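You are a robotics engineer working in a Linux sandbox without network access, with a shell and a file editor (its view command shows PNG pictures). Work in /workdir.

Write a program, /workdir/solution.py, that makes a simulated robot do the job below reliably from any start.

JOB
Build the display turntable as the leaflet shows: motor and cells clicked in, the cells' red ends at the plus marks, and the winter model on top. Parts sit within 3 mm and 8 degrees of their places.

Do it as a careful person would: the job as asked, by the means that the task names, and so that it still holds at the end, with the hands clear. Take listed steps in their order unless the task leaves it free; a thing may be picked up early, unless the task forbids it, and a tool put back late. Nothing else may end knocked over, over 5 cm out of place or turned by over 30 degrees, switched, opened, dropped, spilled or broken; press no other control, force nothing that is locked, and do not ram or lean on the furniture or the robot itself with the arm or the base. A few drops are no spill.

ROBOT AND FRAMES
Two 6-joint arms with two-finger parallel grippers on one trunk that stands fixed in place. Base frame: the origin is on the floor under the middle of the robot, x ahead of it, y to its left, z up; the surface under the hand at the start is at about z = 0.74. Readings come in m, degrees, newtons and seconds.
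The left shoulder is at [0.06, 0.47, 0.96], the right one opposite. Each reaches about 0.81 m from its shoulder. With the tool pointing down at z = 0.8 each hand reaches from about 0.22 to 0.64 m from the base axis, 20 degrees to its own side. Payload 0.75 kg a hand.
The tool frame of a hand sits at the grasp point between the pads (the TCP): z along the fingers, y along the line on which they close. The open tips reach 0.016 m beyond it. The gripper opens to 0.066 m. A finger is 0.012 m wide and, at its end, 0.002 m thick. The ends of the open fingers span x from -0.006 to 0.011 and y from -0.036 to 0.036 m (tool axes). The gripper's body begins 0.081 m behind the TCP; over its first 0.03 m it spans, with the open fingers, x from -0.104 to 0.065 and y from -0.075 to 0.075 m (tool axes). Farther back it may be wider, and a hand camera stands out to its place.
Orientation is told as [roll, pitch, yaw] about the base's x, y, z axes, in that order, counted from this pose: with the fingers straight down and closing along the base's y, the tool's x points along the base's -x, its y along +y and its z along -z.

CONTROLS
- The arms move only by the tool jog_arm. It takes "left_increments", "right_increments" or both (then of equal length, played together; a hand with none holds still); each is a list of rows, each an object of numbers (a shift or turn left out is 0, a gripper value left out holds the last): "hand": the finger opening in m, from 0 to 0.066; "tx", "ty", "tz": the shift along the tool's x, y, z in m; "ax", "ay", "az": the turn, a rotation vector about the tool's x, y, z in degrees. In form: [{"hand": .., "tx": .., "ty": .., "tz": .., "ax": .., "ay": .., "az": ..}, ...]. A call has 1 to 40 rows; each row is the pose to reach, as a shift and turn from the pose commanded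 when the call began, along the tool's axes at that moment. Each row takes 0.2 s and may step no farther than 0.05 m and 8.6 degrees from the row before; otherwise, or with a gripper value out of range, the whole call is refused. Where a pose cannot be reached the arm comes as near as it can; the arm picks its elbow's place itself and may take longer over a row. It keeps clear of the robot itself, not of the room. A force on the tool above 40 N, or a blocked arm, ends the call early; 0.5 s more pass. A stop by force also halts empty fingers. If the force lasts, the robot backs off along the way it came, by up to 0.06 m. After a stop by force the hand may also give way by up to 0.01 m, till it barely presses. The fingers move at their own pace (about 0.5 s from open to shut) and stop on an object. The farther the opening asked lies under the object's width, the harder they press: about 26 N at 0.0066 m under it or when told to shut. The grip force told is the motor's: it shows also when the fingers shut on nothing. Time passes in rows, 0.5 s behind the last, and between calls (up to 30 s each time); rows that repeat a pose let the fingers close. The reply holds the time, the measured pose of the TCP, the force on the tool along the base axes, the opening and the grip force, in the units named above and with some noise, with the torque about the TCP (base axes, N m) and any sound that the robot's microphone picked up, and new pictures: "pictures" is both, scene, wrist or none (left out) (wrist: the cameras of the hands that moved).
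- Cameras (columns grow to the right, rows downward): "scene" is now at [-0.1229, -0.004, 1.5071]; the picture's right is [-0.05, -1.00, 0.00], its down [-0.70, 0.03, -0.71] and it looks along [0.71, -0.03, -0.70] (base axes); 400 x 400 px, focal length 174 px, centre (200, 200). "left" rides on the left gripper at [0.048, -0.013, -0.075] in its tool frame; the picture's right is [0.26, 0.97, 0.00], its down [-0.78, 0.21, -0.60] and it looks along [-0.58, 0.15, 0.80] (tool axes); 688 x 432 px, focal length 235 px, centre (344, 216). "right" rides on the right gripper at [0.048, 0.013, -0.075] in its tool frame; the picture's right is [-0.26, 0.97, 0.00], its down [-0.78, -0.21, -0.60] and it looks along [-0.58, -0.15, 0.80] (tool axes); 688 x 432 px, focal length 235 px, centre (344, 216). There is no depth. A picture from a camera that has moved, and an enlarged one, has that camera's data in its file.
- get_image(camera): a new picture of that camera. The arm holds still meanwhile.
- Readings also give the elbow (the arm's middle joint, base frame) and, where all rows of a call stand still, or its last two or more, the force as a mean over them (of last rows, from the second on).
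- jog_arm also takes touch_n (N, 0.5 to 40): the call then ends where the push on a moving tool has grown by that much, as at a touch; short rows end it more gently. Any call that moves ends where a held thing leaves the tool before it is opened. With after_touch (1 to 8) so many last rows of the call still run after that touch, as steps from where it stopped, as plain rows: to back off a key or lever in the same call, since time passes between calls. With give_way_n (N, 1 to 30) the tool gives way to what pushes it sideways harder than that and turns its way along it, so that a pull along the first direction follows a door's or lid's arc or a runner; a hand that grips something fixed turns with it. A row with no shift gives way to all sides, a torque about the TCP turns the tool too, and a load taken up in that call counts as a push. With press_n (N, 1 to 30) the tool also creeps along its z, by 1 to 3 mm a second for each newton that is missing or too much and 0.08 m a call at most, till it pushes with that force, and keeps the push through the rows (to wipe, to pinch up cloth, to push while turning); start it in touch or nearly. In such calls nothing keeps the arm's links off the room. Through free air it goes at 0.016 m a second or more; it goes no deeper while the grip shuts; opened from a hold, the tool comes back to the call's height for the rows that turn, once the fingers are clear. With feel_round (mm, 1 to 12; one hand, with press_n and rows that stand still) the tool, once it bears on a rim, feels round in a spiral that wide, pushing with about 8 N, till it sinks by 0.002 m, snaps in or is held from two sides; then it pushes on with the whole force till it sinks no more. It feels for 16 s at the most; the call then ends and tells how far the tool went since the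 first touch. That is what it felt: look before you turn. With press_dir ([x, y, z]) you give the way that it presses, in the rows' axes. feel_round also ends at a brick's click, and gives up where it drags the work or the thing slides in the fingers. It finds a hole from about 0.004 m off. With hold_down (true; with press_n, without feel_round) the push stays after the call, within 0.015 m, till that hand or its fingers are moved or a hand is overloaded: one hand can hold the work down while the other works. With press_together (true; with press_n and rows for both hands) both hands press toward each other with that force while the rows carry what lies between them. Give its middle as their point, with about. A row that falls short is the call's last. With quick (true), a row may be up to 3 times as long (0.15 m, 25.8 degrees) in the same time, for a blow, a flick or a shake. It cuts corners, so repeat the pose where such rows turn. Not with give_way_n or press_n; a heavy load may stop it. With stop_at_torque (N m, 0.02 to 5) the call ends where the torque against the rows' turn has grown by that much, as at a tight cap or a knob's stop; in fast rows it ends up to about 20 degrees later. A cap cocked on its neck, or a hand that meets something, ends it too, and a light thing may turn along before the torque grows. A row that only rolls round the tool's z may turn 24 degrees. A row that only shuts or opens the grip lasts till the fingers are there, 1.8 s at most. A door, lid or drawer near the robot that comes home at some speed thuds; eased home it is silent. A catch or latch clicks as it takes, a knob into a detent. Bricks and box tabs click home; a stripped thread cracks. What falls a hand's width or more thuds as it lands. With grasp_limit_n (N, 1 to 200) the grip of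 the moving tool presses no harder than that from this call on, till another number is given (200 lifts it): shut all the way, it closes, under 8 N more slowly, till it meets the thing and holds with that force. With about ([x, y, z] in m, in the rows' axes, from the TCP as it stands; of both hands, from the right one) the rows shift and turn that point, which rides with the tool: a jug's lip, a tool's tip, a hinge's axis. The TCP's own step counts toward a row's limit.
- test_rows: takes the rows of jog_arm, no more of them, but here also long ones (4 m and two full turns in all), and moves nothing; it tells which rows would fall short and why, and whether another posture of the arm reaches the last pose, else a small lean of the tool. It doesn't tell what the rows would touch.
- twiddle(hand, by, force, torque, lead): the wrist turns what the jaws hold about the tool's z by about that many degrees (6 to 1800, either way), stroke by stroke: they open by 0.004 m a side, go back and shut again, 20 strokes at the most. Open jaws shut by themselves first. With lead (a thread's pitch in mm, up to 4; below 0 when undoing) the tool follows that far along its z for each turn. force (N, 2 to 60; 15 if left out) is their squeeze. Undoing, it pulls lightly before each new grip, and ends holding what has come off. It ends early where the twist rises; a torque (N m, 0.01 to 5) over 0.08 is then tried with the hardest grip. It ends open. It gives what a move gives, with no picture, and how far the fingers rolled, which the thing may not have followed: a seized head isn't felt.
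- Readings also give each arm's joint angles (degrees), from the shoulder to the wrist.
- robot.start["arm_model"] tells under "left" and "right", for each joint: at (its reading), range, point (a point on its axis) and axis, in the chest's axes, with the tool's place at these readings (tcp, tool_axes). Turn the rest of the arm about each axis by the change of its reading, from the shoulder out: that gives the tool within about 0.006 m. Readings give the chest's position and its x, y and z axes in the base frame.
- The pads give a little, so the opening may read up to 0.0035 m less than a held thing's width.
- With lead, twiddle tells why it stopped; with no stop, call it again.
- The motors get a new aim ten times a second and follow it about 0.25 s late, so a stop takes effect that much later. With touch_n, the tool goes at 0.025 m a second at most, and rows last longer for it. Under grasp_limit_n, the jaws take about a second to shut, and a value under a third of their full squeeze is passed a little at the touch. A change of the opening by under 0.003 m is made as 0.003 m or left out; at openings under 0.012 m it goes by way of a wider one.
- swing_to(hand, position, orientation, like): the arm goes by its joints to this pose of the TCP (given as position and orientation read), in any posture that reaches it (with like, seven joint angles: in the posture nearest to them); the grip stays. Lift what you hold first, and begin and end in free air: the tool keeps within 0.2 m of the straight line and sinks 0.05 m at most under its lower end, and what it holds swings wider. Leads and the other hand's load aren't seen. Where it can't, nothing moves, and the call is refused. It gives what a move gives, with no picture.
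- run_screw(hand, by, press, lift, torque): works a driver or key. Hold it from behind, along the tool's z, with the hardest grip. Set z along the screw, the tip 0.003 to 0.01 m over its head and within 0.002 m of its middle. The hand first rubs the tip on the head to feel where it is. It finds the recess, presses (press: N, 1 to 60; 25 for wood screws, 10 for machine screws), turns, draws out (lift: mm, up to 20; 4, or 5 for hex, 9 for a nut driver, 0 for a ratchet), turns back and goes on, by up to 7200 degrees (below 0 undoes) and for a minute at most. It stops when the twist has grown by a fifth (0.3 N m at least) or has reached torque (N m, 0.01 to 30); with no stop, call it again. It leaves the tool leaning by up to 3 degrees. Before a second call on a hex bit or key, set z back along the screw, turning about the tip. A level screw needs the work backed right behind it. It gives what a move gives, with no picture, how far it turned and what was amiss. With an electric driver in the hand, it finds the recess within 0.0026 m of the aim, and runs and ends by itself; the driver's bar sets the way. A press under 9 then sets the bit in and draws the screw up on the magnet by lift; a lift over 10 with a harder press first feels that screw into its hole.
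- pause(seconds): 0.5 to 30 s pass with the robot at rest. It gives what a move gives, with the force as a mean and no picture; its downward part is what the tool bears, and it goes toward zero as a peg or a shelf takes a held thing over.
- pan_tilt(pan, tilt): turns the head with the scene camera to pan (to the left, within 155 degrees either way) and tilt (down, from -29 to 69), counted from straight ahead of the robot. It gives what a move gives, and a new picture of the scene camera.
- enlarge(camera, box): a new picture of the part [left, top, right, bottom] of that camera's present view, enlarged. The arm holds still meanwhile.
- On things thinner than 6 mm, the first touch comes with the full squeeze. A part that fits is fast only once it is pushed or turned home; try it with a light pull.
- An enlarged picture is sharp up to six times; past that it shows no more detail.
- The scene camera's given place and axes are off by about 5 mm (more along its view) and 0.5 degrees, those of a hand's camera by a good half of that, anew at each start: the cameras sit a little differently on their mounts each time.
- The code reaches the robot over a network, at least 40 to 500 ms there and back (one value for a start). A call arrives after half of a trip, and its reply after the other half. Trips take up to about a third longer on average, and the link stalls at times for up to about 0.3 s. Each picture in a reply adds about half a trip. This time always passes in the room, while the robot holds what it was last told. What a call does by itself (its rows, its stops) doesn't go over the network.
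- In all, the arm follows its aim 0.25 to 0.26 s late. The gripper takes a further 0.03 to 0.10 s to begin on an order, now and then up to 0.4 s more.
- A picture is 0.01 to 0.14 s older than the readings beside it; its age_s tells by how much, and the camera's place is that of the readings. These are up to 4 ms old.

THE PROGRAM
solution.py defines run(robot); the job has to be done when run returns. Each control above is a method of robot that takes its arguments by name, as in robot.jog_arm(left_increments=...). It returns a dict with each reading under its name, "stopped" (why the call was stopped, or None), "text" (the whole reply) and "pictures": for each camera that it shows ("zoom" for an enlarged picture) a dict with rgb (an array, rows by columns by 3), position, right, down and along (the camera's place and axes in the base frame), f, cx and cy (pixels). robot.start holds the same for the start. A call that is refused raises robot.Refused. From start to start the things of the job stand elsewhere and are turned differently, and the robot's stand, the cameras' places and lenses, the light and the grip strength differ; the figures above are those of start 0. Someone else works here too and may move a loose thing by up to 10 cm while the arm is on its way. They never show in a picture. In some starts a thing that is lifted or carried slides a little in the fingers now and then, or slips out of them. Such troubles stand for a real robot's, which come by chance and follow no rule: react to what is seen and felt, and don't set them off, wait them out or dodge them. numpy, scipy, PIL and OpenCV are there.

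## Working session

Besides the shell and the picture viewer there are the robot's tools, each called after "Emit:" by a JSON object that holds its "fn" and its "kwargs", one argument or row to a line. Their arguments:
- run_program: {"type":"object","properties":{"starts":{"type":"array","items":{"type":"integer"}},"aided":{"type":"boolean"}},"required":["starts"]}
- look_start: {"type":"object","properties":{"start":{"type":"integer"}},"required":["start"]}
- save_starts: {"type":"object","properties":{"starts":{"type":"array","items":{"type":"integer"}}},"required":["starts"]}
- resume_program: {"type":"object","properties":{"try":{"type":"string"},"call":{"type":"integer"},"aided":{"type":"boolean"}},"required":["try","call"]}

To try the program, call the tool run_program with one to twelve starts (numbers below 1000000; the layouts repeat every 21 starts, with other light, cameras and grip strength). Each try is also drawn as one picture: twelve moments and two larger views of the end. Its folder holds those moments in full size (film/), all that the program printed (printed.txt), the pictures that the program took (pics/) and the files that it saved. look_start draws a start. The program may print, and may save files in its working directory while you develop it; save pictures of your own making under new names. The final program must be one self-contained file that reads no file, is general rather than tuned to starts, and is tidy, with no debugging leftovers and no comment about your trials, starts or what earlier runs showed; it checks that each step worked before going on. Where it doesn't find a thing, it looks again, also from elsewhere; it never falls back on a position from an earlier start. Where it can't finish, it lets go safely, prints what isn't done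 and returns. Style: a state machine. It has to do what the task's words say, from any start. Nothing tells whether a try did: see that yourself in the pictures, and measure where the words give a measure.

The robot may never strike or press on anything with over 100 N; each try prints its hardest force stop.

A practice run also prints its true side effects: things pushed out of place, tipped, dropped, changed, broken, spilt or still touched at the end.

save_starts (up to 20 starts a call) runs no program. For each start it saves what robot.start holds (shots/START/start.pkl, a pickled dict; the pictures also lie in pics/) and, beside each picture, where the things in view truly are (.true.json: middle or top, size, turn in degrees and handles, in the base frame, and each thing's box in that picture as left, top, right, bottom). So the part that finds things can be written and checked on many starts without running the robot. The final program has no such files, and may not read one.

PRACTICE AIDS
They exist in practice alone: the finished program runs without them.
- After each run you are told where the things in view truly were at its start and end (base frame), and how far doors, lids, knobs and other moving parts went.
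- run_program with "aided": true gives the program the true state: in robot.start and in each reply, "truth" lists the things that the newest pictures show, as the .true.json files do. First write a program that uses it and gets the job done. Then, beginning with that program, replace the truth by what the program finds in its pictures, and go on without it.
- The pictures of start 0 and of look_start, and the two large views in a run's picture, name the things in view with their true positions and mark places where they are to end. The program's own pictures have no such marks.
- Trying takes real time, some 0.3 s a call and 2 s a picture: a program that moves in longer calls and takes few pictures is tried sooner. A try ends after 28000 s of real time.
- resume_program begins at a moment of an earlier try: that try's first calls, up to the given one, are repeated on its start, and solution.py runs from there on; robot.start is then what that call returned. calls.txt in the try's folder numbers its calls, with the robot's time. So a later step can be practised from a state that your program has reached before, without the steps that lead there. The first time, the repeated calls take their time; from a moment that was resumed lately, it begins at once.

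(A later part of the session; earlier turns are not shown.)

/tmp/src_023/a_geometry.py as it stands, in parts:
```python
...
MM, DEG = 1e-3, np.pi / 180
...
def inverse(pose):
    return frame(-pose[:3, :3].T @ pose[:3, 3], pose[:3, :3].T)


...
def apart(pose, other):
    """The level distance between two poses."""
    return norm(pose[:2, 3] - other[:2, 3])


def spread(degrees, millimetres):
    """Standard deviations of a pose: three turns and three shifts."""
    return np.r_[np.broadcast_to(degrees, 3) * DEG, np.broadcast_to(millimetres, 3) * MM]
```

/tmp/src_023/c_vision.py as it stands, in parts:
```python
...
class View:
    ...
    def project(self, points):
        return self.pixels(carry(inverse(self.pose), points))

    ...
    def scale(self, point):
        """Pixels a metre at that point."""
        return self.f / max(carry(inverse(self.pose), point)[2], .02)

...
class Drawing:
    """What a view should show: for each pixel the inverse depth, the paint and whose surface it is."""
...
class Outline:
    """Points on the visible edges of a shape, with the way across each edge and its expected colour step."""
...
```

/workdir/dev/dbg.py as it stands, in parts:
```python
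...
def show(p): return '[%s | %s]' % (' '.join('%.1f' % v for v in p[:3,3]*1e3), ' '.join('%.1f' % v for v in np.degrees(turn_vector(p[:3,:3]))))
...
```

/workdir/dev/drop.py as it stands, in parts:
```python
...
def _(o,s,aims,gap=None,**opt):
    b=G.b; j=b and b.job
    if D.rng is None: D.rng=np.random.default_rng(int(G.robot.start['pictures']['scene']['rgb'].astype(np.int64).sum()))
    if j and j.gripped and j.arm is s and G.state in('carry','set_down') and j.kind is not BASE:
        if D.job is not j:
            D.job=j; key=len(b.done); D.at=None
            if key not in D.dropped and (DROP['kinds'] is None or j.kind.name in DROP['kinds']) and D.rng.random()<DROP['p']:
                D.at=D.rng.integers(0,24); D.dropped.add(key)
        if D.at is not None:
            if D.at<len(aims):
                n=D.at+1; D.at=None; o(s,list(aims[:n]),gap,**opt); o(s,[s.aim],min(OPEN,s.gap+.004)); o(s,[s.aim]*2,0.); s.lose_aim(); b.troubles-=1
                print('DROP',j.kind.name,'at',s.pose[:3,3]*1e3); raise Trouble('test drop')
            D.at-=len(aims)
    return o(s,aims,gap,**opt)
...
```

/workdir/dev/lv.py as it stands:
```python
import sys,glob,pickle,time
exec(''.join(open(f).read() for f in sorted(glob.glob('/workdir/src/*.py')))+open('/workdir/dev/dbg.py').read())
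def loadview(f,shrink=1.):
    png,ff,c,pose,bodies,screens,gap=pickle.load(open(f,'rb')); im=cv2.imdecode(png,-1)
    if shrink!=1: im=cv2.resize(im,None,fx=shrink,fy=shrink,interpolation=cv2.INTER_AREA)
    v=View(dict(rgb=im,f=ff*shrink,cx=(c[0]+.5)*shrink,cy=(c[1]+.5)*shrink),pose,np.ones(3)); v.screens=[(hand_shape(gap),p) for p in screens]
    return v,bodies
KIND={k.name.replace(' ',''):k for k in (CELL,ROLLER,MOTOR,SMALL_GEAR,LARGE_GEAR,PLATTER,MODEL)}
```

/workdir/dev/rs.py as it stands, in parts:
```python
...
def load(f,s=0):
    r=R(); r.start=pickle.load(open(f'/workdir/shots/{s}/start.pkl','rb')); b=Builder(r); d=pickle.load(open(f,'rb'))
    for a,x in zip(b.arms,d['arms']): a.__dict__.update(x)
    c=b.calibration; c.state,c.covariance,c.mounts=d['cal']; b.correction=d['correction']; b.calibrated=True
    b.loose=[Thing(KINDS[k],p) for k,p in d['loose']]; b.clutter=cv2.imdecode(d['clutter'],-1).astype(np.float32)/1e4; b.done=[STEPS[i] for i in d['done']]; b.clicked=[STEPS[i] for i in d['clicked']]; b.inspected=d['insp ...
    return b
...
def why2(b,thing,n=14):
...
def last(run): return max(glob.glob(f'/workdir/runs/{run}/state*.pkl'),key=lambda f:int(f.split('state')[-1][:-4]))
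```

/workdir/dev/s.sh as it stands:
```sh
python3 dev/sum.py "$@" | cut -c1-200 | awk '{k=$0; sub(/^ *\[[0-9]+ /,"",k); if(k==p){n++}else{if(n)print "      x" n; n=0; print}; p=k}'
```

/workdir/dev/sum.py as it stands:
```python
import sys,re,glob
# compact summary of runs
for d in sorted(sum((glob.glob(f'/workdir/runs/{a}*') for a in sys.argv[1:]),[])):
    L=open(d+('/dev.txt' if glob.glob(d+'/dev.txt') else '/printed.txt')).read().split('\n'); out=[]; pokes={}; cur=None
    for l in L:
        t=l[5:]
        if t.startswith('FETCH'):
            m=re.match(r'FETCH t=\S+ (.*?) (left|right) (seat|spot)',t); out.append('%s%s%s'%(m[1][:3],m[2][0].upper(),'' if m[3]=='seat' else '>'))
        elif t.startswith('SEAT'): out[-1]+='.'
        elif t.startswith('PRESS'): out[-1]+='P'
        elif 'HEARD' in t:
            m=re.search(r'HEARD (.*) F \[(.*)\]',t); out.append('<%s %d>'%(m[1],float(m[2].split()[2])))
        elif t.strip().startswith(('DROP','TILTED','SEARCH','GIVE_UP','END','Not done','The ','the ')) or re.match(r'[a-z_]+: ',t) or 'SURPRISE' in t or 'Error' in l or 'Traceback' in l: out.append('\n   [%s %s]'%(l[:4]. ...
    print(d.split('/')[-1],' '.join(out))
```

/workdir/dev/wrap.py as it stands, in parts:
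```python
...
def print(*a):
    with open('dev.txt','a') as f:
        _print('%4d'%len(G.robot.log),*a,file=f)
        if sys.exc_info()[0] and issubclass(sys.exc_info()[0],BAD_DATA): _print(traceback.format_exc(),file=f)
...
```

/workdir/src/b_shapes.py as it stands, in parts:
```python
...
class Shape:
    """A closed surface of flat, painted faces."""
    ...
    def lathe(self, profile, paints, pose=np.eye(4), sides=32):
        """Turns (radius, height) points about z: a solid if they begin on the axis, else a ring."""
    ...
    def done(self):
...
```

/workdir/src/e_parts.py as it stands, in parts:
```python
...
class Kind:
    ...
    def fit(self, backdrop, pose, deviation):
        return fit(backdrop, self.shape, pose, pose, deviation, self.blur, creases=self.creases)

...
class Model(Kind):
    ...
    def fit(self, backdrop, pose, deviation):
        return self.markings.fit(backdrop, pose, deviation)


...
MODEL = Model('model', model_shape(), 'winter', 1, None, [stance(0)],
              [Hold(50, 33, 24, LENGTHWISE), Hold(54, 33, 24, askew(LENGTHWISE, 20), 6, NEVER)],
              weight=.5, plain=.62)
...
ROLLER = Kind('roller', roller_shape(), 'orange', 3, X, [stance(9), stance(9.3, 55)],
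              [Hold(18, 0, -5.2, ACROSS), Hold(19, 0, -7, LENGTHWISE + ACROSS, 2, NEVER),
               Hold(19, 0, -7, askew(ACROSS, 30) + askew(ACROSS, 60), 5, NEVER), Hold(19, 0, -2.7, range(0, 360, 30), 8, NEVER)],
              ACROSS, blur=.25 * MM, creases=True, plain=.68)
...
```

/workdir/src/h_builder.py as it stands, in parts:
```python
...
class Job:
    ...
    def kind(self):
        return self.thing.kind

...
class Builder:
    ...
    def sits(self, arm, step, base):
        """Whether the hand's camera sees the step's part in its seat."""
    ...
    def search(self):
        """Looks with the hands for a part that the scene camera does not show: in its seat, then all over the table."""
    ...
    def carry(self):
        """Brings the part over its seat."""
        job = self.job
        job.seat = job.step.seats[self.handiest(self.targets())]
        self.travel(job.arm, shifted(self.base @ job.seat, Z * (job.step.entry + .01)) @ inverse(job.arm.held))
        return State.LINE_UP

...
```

View /tmp/m.png

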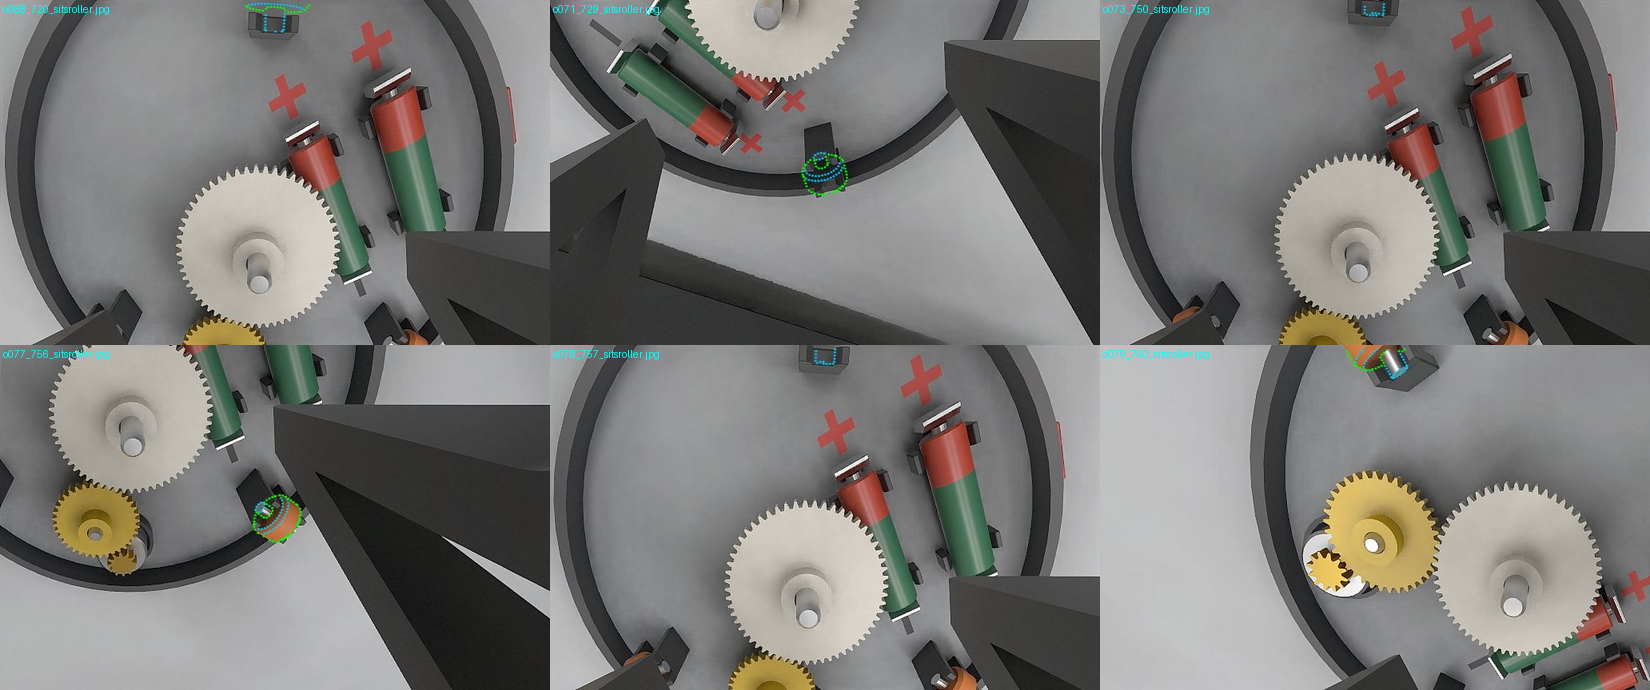

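```bash
cd /workdir; grep -l 'left the tool' runs/*/dev.txt | while read f; do echo "$f: $(grep -B3 'left the tool' $f | grep -v '^ *[0-9]*     ' | cut -c1-130 | tr '\n' '|')"; done | cut -c1-420; ls runs | cut -c1-3 | uniq -c | tr '\n' ' '
```

```text
runs/024_start105/dev.txt:  140 DRAG t=262/244| 141 drag: the left arm did not arrive: stopped in row 17 (left hand): the held thing left the tool; the commanded pose is now the|
runs/024_start112/dev.txt:   93 CARRY t=244/225|  96 carry: the left arm did not arrive: stopped in row 5 (left hand): the held thing left the tool; the commanded pose is now the|
runs/024_start216/dev.txt:  495 CARRY t=803/829| 496 carry: the right arm did not arrive: stopped in row 8 (right hand): the held thing left the tool; the commanded pose is now t|
runs/025_start303/dev.txt:  773 CARRY t=1183/1563| 775 carry: the right arm did not arrive: stopped in row 7 (right hand): the held thing left the tool; the commanded pose is now t|
runs/025_start304/dev.txt:   60 set_down: test drop|  60 RECOVER t=130/144|  61 SET_DOWN t=131/146|  62 set_down: the right arm did not arrive: stopped in row 3 (right hand): the held thing left the tool; the commanded pose is no|
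      1 002       1 003       1 004       1 005       1 006       4 007      10 008       1 009       1 010       1 011       1 012       1 013       1 014       1 015       1 016       1 017       1 018       1 019       1 020       3 021      12 022      12 023      12 024      12 025 
```

```bash
cd /workdir; cat > /tmp/a1.py <<'E'
exec(open('/workdir/dev/lv.py').read())
import re
fs=sorted(glob.glob('/workdir/runs/02[345]*/v*_loosemotor.pkl'))
fs=[f for f in fs if 'start307' not in f][::2][:70]
V=[loadview(f) for f in fs]
print(len(V))
def shape(r,z0=18,z1=24,R=12,c=1.1):
    s = Shape().lathe([(0, 0), (R-c, 0), (R, c), (R, 17-c), (R-c, 17), (0, 17)], 'steel')
    return s.lathe([(0, z0), (r, z0), (r, z1), (0, z1)], 'brass', sides=24).done()
for r,blur,cre in ((6,.8,True),(5.5,.8,True),(6.5,.8,True),(6,.4,True),(6,1.2,True),(5.5,1.2,True),(6,.8,False),(5.5,.8,False)):
    sh=shape(r); out=[]
    for v,b in V:
        p=b[0]
        if p[2,2]<.99: continue
        bd=Drawing(v,[])
        s=fit(bd,sh,p,p,spread(.1,[10,10,5]),blur*MM,creases=cre)
        out.append((s.score,(s.pose-p)[2,3]*1e3))
    out=np.array(out); print(r,blur,cre,'score',np.percentile(out[:,0],[10,50,90]),'dz',np.percentile(out[:,1],[10,25,50,75,90]))
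E
python3 /tmp/a1.py
```

```text
57
6 0.8 True score [0.52 0.59 0.7 ] dz [-10.59  -8.38  -2.74  -0.9    0.29]
5.5 0.8 True score [0.51 0.6  0.65] dz [-2.39 -1.42  0.02  2.1   4.04]
6.5 0.8 True score [0.45 0.54 0.65] dz [-12.11 -10.43  -6.2   -3.66  -1.99]
6 0.4 True score [0.34 0.45 0.51] dz [-10.14  -5.82  -1.46   1.06   2.44]
6 1.2 True score [0.54 0.68 0.75] dz [-9.83 -8.31 -4.49 -1.39 -0.08]
5.5 1.2 True score [0.58 0.66 0.72] dz [-3.23 -1.39  0.23  1.75  3.44]
6 0.8 False score [0.64 0.79 0.86] dz [-9.84 -8.36 -5.64 -0.98  0.71]
5.5 0.8 False score [0.66 0.78 0.85] dz [-3.89 -3.08 -0.65  3.84  5.91]
```

```bash
cd /workdir; cat > /tmp/a1.py <<'E'
exec(open('/workdir/dev/lv.py').read())
import re
def shape(r,z0=18,z1=24,R=12,c=1.1):
    s = Shape().lathe([(0, 0), (R-c, 0), (R, c), (R, 17-c), (R-c, 17), (0, 17)], 'steel')
    return s.lathe([(0, z0), (r, z0), (r, z1), (0, z1)], 'brass', sides=24).done()
P=[]
for d in sorted(glob.glob('/workdir/runs/02[34]*')):
    fs=sorted(glob.glob(d+'/v*_loosemotor.pkl'))
    if len(fs)>=2: P.append((d[-12:],loadview(fs[0]),loadview(fs[1])))
res={}
for r,blur in ((5.7,1),(5.5,.8),(5.5,1.2),(5.3,1)):
    sh=shape(r); out=[]
    for n,*vs in P:
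        o=[]
        for v,b in vs:
            p=b[0]; s=fit(Drawing(v,[]),sh,p,p,spread(.1,[10,10,5]),blur*MM,creases=True); o+=[s.score,(s.pose-p)[2,3]*1e3]
        out.append(o)
    out=np.array(out); res[r,blur]=out
    print(r,blur,'score',np.percentile(out[:,[0,2]],[10,50,90]),'mean dz',out[:,1].mean().round(2),out[:,3].mean().round(2),'sd',out[:,1].std().round(2),out[:,3].std().round(2),'pair diff sd',(out[:,1]-out[:,3]).std().round(2))
for (n,a,b),o in zip(P,res[5.5,1.2]): print(n,o,a[1][0][:2,3])
E
python3 /tmp/a1.py
```

```text
5.7 1 score [0.54 0.63 0.69] mean dz -1.44 0.21 sd 3.47 1.4 pair diff sd 3.39
5.5 0.8 score [0.51 0.57 0.63] mean dz 0.39 1.91 sd 1.97 2.38 pair diff sd 2.58
5.5 1.2 score [0.55 0.65 0.7 ] mean dz 0.71 1.28 sd 2.87 1.87 pair diff sd 2.57
5.3 1 score [0.55 0.61 0.65] mean dz 1.86 2.63 sd 2.43 2.11 pair diff sd 2.2
/023_start10 [ 0.65 -0.84  0.55  4.33] [0.31 0.1 ]
/023_start13 [0.68 2.05 0.64 0.76] [0.45 0.11]
/023_start14 [0.61 4.07 0.7  2.55] [0.55 0.17]
/023_start15 [ 0.59 -1.47  0.6  -0.89] [0.39 0.09]
/023_start16 [ 0.68 -1.4   0.63 -1.72] [0.38 0.07]
/023_start17 [0.55 3.12 0.55 2.39] [0.5  0.17]
/023_start18 [ 0.83 -7.79  0.54 -0.73] [0.32 0.14]
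/023_start19 [0.62 2.31 0.65 2.32] [0.55 0.19]
s/023_start2 [0.63 5.71 0.5  2.44] [0.5  0.14]
s/023_start3 [ 0.65 -1.03  0.61 -1.38] [0.39 0.13]
s/023_start5 [ 0.66 -0.49  0.66 -0.26] [0.44 0.12]
s/023_start6 [0.59 0.75 0.65 0.04] [0.54 0.15]
024_start105 [0.59 1.62 0.71 3.07] [0.38 0.02]
024_start106 [0.63 4.24 0.65 0.74] [0.46 0.07]
024_start109 [0.68 3.2  0.7  5.25] [0.43 0.16]
024_start112 [0.7  1.64 0.71 1.26] [0.58 0.15]
024_start113 [ 0.61  0.24  0.71 -0.96] [0.46 0.11]
024_start114 [0.62 0.63 0.61 2.02] [0.33 0.  ]
024_start116 [0.69 0.21 0.62 1.95] [0.49 0.18]
024_start117 [ 0.69 -1.3   0.66  1.48] [0.41 0.14]
024_start213 [0.   0.13 0.64 3.26] [0.39 0.13]
024_start216 [0.67 4.19 0.68 0.16] [0.54 0.15]
024_start223 [0.59 1.6  0.66 3.48] [0.45 0.11]
024_start229 [ 0.69 -4.28  0.69 -0.9 ] [0.55 0.19]
```

```bash
cd /workdir; cp -r src /tmp/src_025; cat > /tmp/a2.py <<'E'
exec(open('/workdir/dev/lv.py').read())
import re,collections
R=collections.defaultdict(list)
for f in sorted(glob.glob('/workdir/runs/02[45]*/v*_sits*.pkl')):
    if 'start307' in f: continue
    k=KIND[re.search(r'sits(\w+)\.pkl',f)[1]]
    if k is MODEL: continue
    v,b=loadview(f); p=b[0]
    o=Outline(Drawing(v,[]),k.shape,p,k.creases)
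    px=v.project(carry(p,k.middle)); m=min(px.min(),(v.size-px).min())/(k.radius*v.scale(p[:3,3]))
    R[k.name].append((o.signed.sum(),round(m,1)))
for k,v in R.items(): print(k,len(v),sorted(v)[:28],np.median(v,0))
E
python3 /tmp/a2.py | sed 's/np.int64//g; s/np.float64//g; s/[()]//g'
```

```text
large gear 31 [210, 2.2, 213, 2.4, 214, 2.3, 215, 2.3, 217, 2.3, 218, 2.3, 219, 2.3, 220, 2.3, 221, 2.3, 222, 2.1, 222, 2.3, 222, 2.3, 223, 2.3, 223, 2.3, 225, 2.2, 230, 2.0, 230, 2.1, 230, 2.2, 235, 2.1, 235, 2.1, 237, 2.1, 239, 2.0, 239, 2.1, 240, 1.9, 245, 2.0, 248, 1.9, 261, 2.0, 263, 1.9] [230.    2.1]
small gear 30 [102, 4.0, 109, 4.0, 111, 4.5, 114, 4.4, 114, 4.4, 115, 4.4, 116, 4.3, 119, 4.3, 142, 3.8, 145, 3.6, 147, 3.7, 148, 3.4, 152, 3.4, 153, 3.4, 153, 3.5, 157, 3.3, 157, 3.5, 158, 3.4, 158, 3.5, 160, 3.3, 162, 2.2, 162, 3.3, 163, 3.3, 165, 3.2, 167, 3.2, 168, 3.2, 170, 3.1, 171, 3.2] [155.    3.4]
roller 99 [0, -0.9, 0, -0.8, 0, 6.6, 6, -0.7, 8, 7.1, 12, 7.2, 14, 7.6, 18, 7.2, 21, 7.6, 25, 0.1, 30, -0.5, 31, 6.1, 33, 6.1, 36, -0.4, 36, 0.4, 41, -0.0, 45, 6.4, 53, 6.0, 56, 6.1, 65, 0.5, 66, 6.2, 68, 2.1, 69, 8.2, 73, 8.1, 74, 6.1, 74, 7.9, 74, 8.1, 75, 6.0] [81.   5.7]
platter 14 [442, 0.8, 454, 0.9, 459, 0.9, 462, 0.9, 462, 0.9, 464, 0.9, 465, 0.9, 470, 1.0, 475, 1.0, 477, 1.0, 482, 1.0, 484, 1.0, 488, 1.1, 489, 0.9] [467.5   0.9]
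cell 6 [148, 2.5, 187, 2.3, 189, 2.2, 190, 2.1, 195, 2.2, 199, 1.9] [189.5   2.2]
```

```bash
cd /workdir; sh dev/s.sh 025_start304 025_start114 025_start301 025_start308 025_start305| cut -c1-170 | head -90
```

```text
025_start114 celL> rolL> 
   [89 DROP roller at [428.98 112.78 771.89]] 
   [89 set_down: test drop] rolL> smaR> motL> basR> celL. <snap 7> celL 
   [302 DROP cell at [309.82 144.5  815.42]] 
   [302 carry: test drop] celL> celL. <snap 15> motL 
   [391 DROP motor at [264.71 152.31 788.  ]] 
   [391 carry: test drop] 
   [405 TILTED [('small motor', [0.276, 0.145, 0.752], 90)]] 
   [405 choose: the motor cannot be taken where it lies] 
   [413 TILTED [('small motor', [0.276, 0.145, 0.752], 90)]] 
   [413 choose: the motor cannot be taken where it lies] 
   [421 TILTED [('small motor', [0.276, 0.145, 0.752], 90)]] 
   [421 choose: the motor cannot be taken where it lies] 
   [429 TILTED [('small motor', [0.276, 0.145, 0.752], 90)]] 
   [429 SEARCH t=699/805] 
   [431 choose: the motor cannot be taken where it lies] 
   [440 TILTED [('small motor', [0.276, 0.145, 0.752], 90)]] 
   [440 SEARCH t=762/865] 
   [442 choose: the motor cannot be taken where it lies] 
   [451 TILTED [('small motor', [0.276, 0.145, 0.752], 90)]] 
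   [451 SEARCH t=786/919] 
   [453 choose: the motor cannot be taken where it lies] 
   [462 TILTED [('small motor', [0.276, 0.145, 0.752], 90)]] 
   [462 choose: the motor cannot be taken where it lies] 
   [470 TILTED [('small motor', [0.276, 0.145, 0.752], 90)]] 
   [470 SEARCH t=810/1029] 
   [472 choose: the motor cannot be taken where it lies] 
   [481 TILTED [('small motor', [0.276, 0.145, 0.752], 90)]] 
   [481 SEARCH t=848/1088] 
   [483 choose: the motor cannot be taken where it lies] 
   [492 TILTED [('small motor', [0.276, 0.145, 0.752], 90)]] 
   [492 SEARCH t=871/1153] 
   [494 choose: the motor cannot be taken where it lies] 
   [503 TILTED [('small motor', [0.276, 0.145, 0.752], 90)]] 
   [503 SEARCH t=895/1215] 
   [505 choose: the motor cannot be taken where it lies] 
   [514 TILTED [('small motor', [0.276, 0.145, 0.752], 90)]] 
   [514 SEARCH t=919/1278] 
   [516 choose: the motor cannot be taken where it lies] 
   [525 TILTED [('small motor', [0.276, 0.145, 0.752], 90)]] 
   [525 SEARCH t=943/1347] 
   [527 choose: the motor cannot be taken where it lies] 
   [536 TILTED [('small motor', [0.276, 0.145, 0.752], 90)]] 
   [536 SEARCH t=967/1409] 
   [538 choose: the motor cannot be taken where it lies] 
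   [547 TILTED [('small motor', [0.276, 0.145, 0.752], 90)]] 
   [547 SEARCH t=991/1481] 
   [549 choose: the motor cannot be taken where it lies] 
   [558 TILTED [('small motor', [0.276, 0.145, 0.752], 90)]] 
   [558 SEARCH t=1015/1546] 
   [560 choose: the motor cannot be taken where it lies] 
   [569 TILTED [('small motor', [0.276, 0.145, 0.752], 90)]] 
   [569 SEARCH t=1039/1607] 
   [571 choose: the motor cannot be taken where it lies] 
   [580 TILTED [('small motor', [0.276, 0.145, 0.752], 90)]] 
   [580 SEARCH t=1062/1678] 
   [582 choose: the motor cannot be taken where it lies] 
   [591 TILTED [('small motor', [0.276, 0.145, 0.752], 90)]] 
   [591 SEARCH t=1086/1736] 
   [593 choose: the motor cannot be taken where it lies] 
   [602 TILTED [('small motor', [0.276, 0.145, 0.752], 90)]] 
   [602 choose: the motor cannot be taken where it lies] 
   [610 TILTED [('small motor', [0.276, 0.145, 0.752], 90)]] 
   [610 SEARCH t=1110/1830] 
   [612 choose: the motor cannot be taken where it lies] 
   [621 TILTED [('small motor', [0.276, 0.145, 0.752], 90)]] 
   [621 SEARCH t=1147/1887] 
   [623 choose: the motor cannot be taken where it lies] 
   [632 TILTED [('small motor', [0.276, 0.145, 0.752], 90)]] 
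   [632 choose: the motor cannot be taken where it lies] 
   [640 TILTED [('small motor', [0.276, 0.145, 0.752], 90)]] 
   [640 choose: the motor cannot be taken where it lies] 
   [648 TILTED [('small motor', [0.276, 0.145, 0.752], 90)]] 
   [648 SEARCH t=1172/2003] 
   [650 choose: the motor cannot be taken where it lies] 
   [659 TILTED [('small motor', [0.276, 0.145, 0.752], 90)]] 
   [659 SEARCH t=1222/2047] 
   [661 choose: the motor cannot be taken where it lies] 
   [670 TILTED [('small motor', [0.276, 0.145, 0.752], 90)]] 
   [670 SEARCH t=1246/2095] 
   [672 choose: the motor cannot be taken where it lies] 
   [681 TILTED [('small motor', [0.276, 0.145, 0.752], 90)]] 
   [681 SEARCH t=1270/2140] motL 
   [688 choose: the motor cannot be taken where it lies] 
   [697 TILTED [('small motor', [0.276, 0.145, 0.752], 90)]] 
   [697 SEARCH t=1311/2200] 
   [699 choose: the motor cannot be taken where it lies] 
   [708 TILTED [('small motor', [0.276, 0.145, 0.752], 90)]] 
   [708 choose: the motor cannot be taken where it lies] 
   [716 TILTED [('small motor', [0.276, 0.145, 0.752], 90)]] 
```

```bash
cd /workdir; sh dev/s.sh 025_start307 | grep -v TILTED | cut -c1-170 | sed -n 1,26p; grep -n 'loose motor\|FETCH.*motor\|sink' runs/025_start307/dev.txt | sed -n 22,40p | cut -c1-190
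```

```text
025_start307 rolR> 
   [57 DROP roller at [259.63 -69.32 789.5 ]] 
   [57 set_down: test drop] motL> basR> celL. <snap 11> celL 
   [198 DROP cell at [360.36  94.4  804.51]] 
   [198 carry: test drop] celLP <snap 12> motL 
   [252 DROP motor at [470.52 129.17 800.82]] 
   [252 carry: test drop] 
   [269 fetch: the motor is not where it was seen] 
   [285 choose: the motor cannot be taken where it lies] 
   [297 choose: the motor cannot be taken where it lies] 
   [309 choose: the motor cannot be taken where it lies] 
   [321 choose: the motor cannot be taken where it lies] 
   [331 SEARCH t=561/680] 
   [344 choose: the motor cannot be taken where it lies] 
   [356 choose: the motor cannot be taken where it lies] 
   [368 choose: the motor cannot be taken where it lies] 
   [380 choose: the motor cannot be taken where it lies] 
   [392 fetch: the motor is not where it was seen] 
   [406 SEARCH t=726/1041] 
   [419 choose: the motor cannot be taken where it lies] 
   [429 SEARCH t=794/1175] 
   [431 choose: the motor cannot be taken where it lies] 
   [441 SEARCH t=817/1258] 
   [454 choose: the motor cannot be taken where it lies] 
   [464 SEARCH t=889/1395] 
   [477 choose: the motor cannot be taken where it lies] 
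95: 267 FETCH t=447/456 motor left seat cost 1.2 pitch -8 [446.8 139.9 739.8 | 0.0 0.0 0.0]
96: 269     loose motor 0.40 0.46 0.48 0.41 0.42 0.46 0.32 0.37 0.39 mm[0.00 0.00 0.00] deg[0.0 0.0 0.0] z 0.0 tilt 0
102: 283 FETCH t=472/495 motor left seat cost 1.2 pitch -8 [446.9 139.8 739.8 | -0.0 -0.0 0.0]
103: 285     loose motor 0.45 0.42 0.47 0.43 0.43 0.43 0.21 0.61 0.69 mm[19.78 -18.70 11.98] deg[-75.3 -49.3 0.0] z 12.0 tilt 90
109: 295 FETCH t=495/547 motor left seat cost 1.2 pitch -8 [446.9 139.9 739.8 | -0.0 -0.0 0.0]
110: 297     loose motor 0.47 0.49 0.49 0.45 0.46 0.47 0.24 0.60 0.67 mm[20.88 -17.70 11.98] deg[-73.3 -52.3 0.0] z 12.0 tilt 90
116: 307 FETCH t=517/581 motor left seat cost 1.2 pitch -8 [446.9 139.9 739.8 | -0.0 -0.0 0.0]
117: 309     loose motor 0.46 0.45 0.46 0.46 0.45 0.47 0.20 0.62 0.65 mm[21.80 -17.32 11.98] deg[-71.8 -54.3 0.0] z 12.0 tilt 90
123: 319 FETCH t=539/629 motor left seat cost 1.2 pitch -8 [446.9 139.9 739.8 | -0.0 -0.0 0.0]
124: 321     loose motor 0.44 0.42 0.47 0.45 0.43 0.46 0.19 0.61 0.66 mm[19.83 -19.03 11.98] deg[-75.6 -48.8 0.0] z 12.0 tilt 90
136: 354 FETCH t=630/803 motor left seat cost 1.2 pitch -8 [446.9 139.8 739.8 | -0.0 -0.0 0.0]
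137: 356     loose motor 0.47 0.45 0.44 0.44 0.44 0.48 0.19 0.60 0.69 mm[20.35 -18.24 11.99] deg[-73.7 -51.7 0.0] z 12.0 tilt 90
143: 366 FETCH t=654/859 motor left seat cost 1.2 pitch -8 [446.8 139.9 739.8 | -0.0 -0.0 0.0]
144: 368     loose motor 0.46 0.40 0.44 0.47 0.43 0.43 0.21 0.60 0.68 mm[21.75 -17.21 11.98] deg[-71.5 -54.7 0.0] z 12.0 tilt 90
150: 378 FETCH t=676/918 motor left seat cost 1.2 pitch -8 [446.9 139.9 739.8 | -0.0 -0.0 0.0]
151: 380     loose motor 0.46 0.45 0.47 0.46 0.45 0.43 0.21 0.62 0.72 mm[21.95 -16.77 11.98] deg[-70.8 -55.5 0.0] z 12.0 tilt 90
157: 390 FETCH t=698/991 motor left seat cost 1.2 pitch -8 [446.9 139.8 739.8 | -0.0 -0.0 0.0]
158: 392     loose motor 0.42 0.42 0.43 0.42 0.42 0.43 0.22 0.51 0.65 mm[0.00 0.00 0.00] deg[0.0 0.0 0.0] z 0.0 tilt 0
252: 729     sink mm[0.22 -0.74 6.57] deg[-0.3 0.6 -0.4] F [-1.2  1.5  2.5] | 4
```

```bash
cd /workdir; sh dev/s.sh 025_start304 | grep -v TILTED | cut -c1-150 | sed -n 1,22p; python3 - <<'E'
exec(open('/workdir/dev/rs.py').read())
b=load(last('025_start304'))
for t in b.loose:
    print(t.kind.name,show(inverse(b.base)@t.pose))
    if t.kind is ROLLER and apart(t.pose,b.base)<.1: why2(b,t,6)
E
```

```text
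025_start304 larR> 
   [60 DROP large gear at [ 270.26 -109.35  753.4 ]] 
   [60 set_down: test drop] 
   [62 set_down: the right arm did not arrive: stopped in row 3 (right hand): the held thing left the tool; the comma] motL> basR> celL. <snap 15> cel
   [301 DROP small gear at [521.92 134.34 782.63]] 
   [301 carry: test drop] smaL.. rolL. rolL 
   [401 DROP roller at [351.47 111.13 800.65]] 
   [401 carry: test drop] rolL. rolL 
   [462 grasp: the roller is not in the fingers] rolL 
      x2
   [545 grasp: the roller is not in the fingers] 
   [552 DROP roller at [388.35  94.93 796.76]] 
   [552 set_down: test drop] 
   [567 choose: the roller cannot be taken where it lies] 
      x25
   [792 GIVE_UP t=939/2243] 
   [792 Not done: roller, platter, model] 
   [792 END troubles 31 done 7 real 2243]
platter [33.7 393.5 -8.0 | 0.5 -0.4 134.9]
model [266.1 372.9 -8.0 | 0.0 0.0 -77.9]
roller [-56.7 54.6 9.0 | -0.0 -0.0 -87.0]
```

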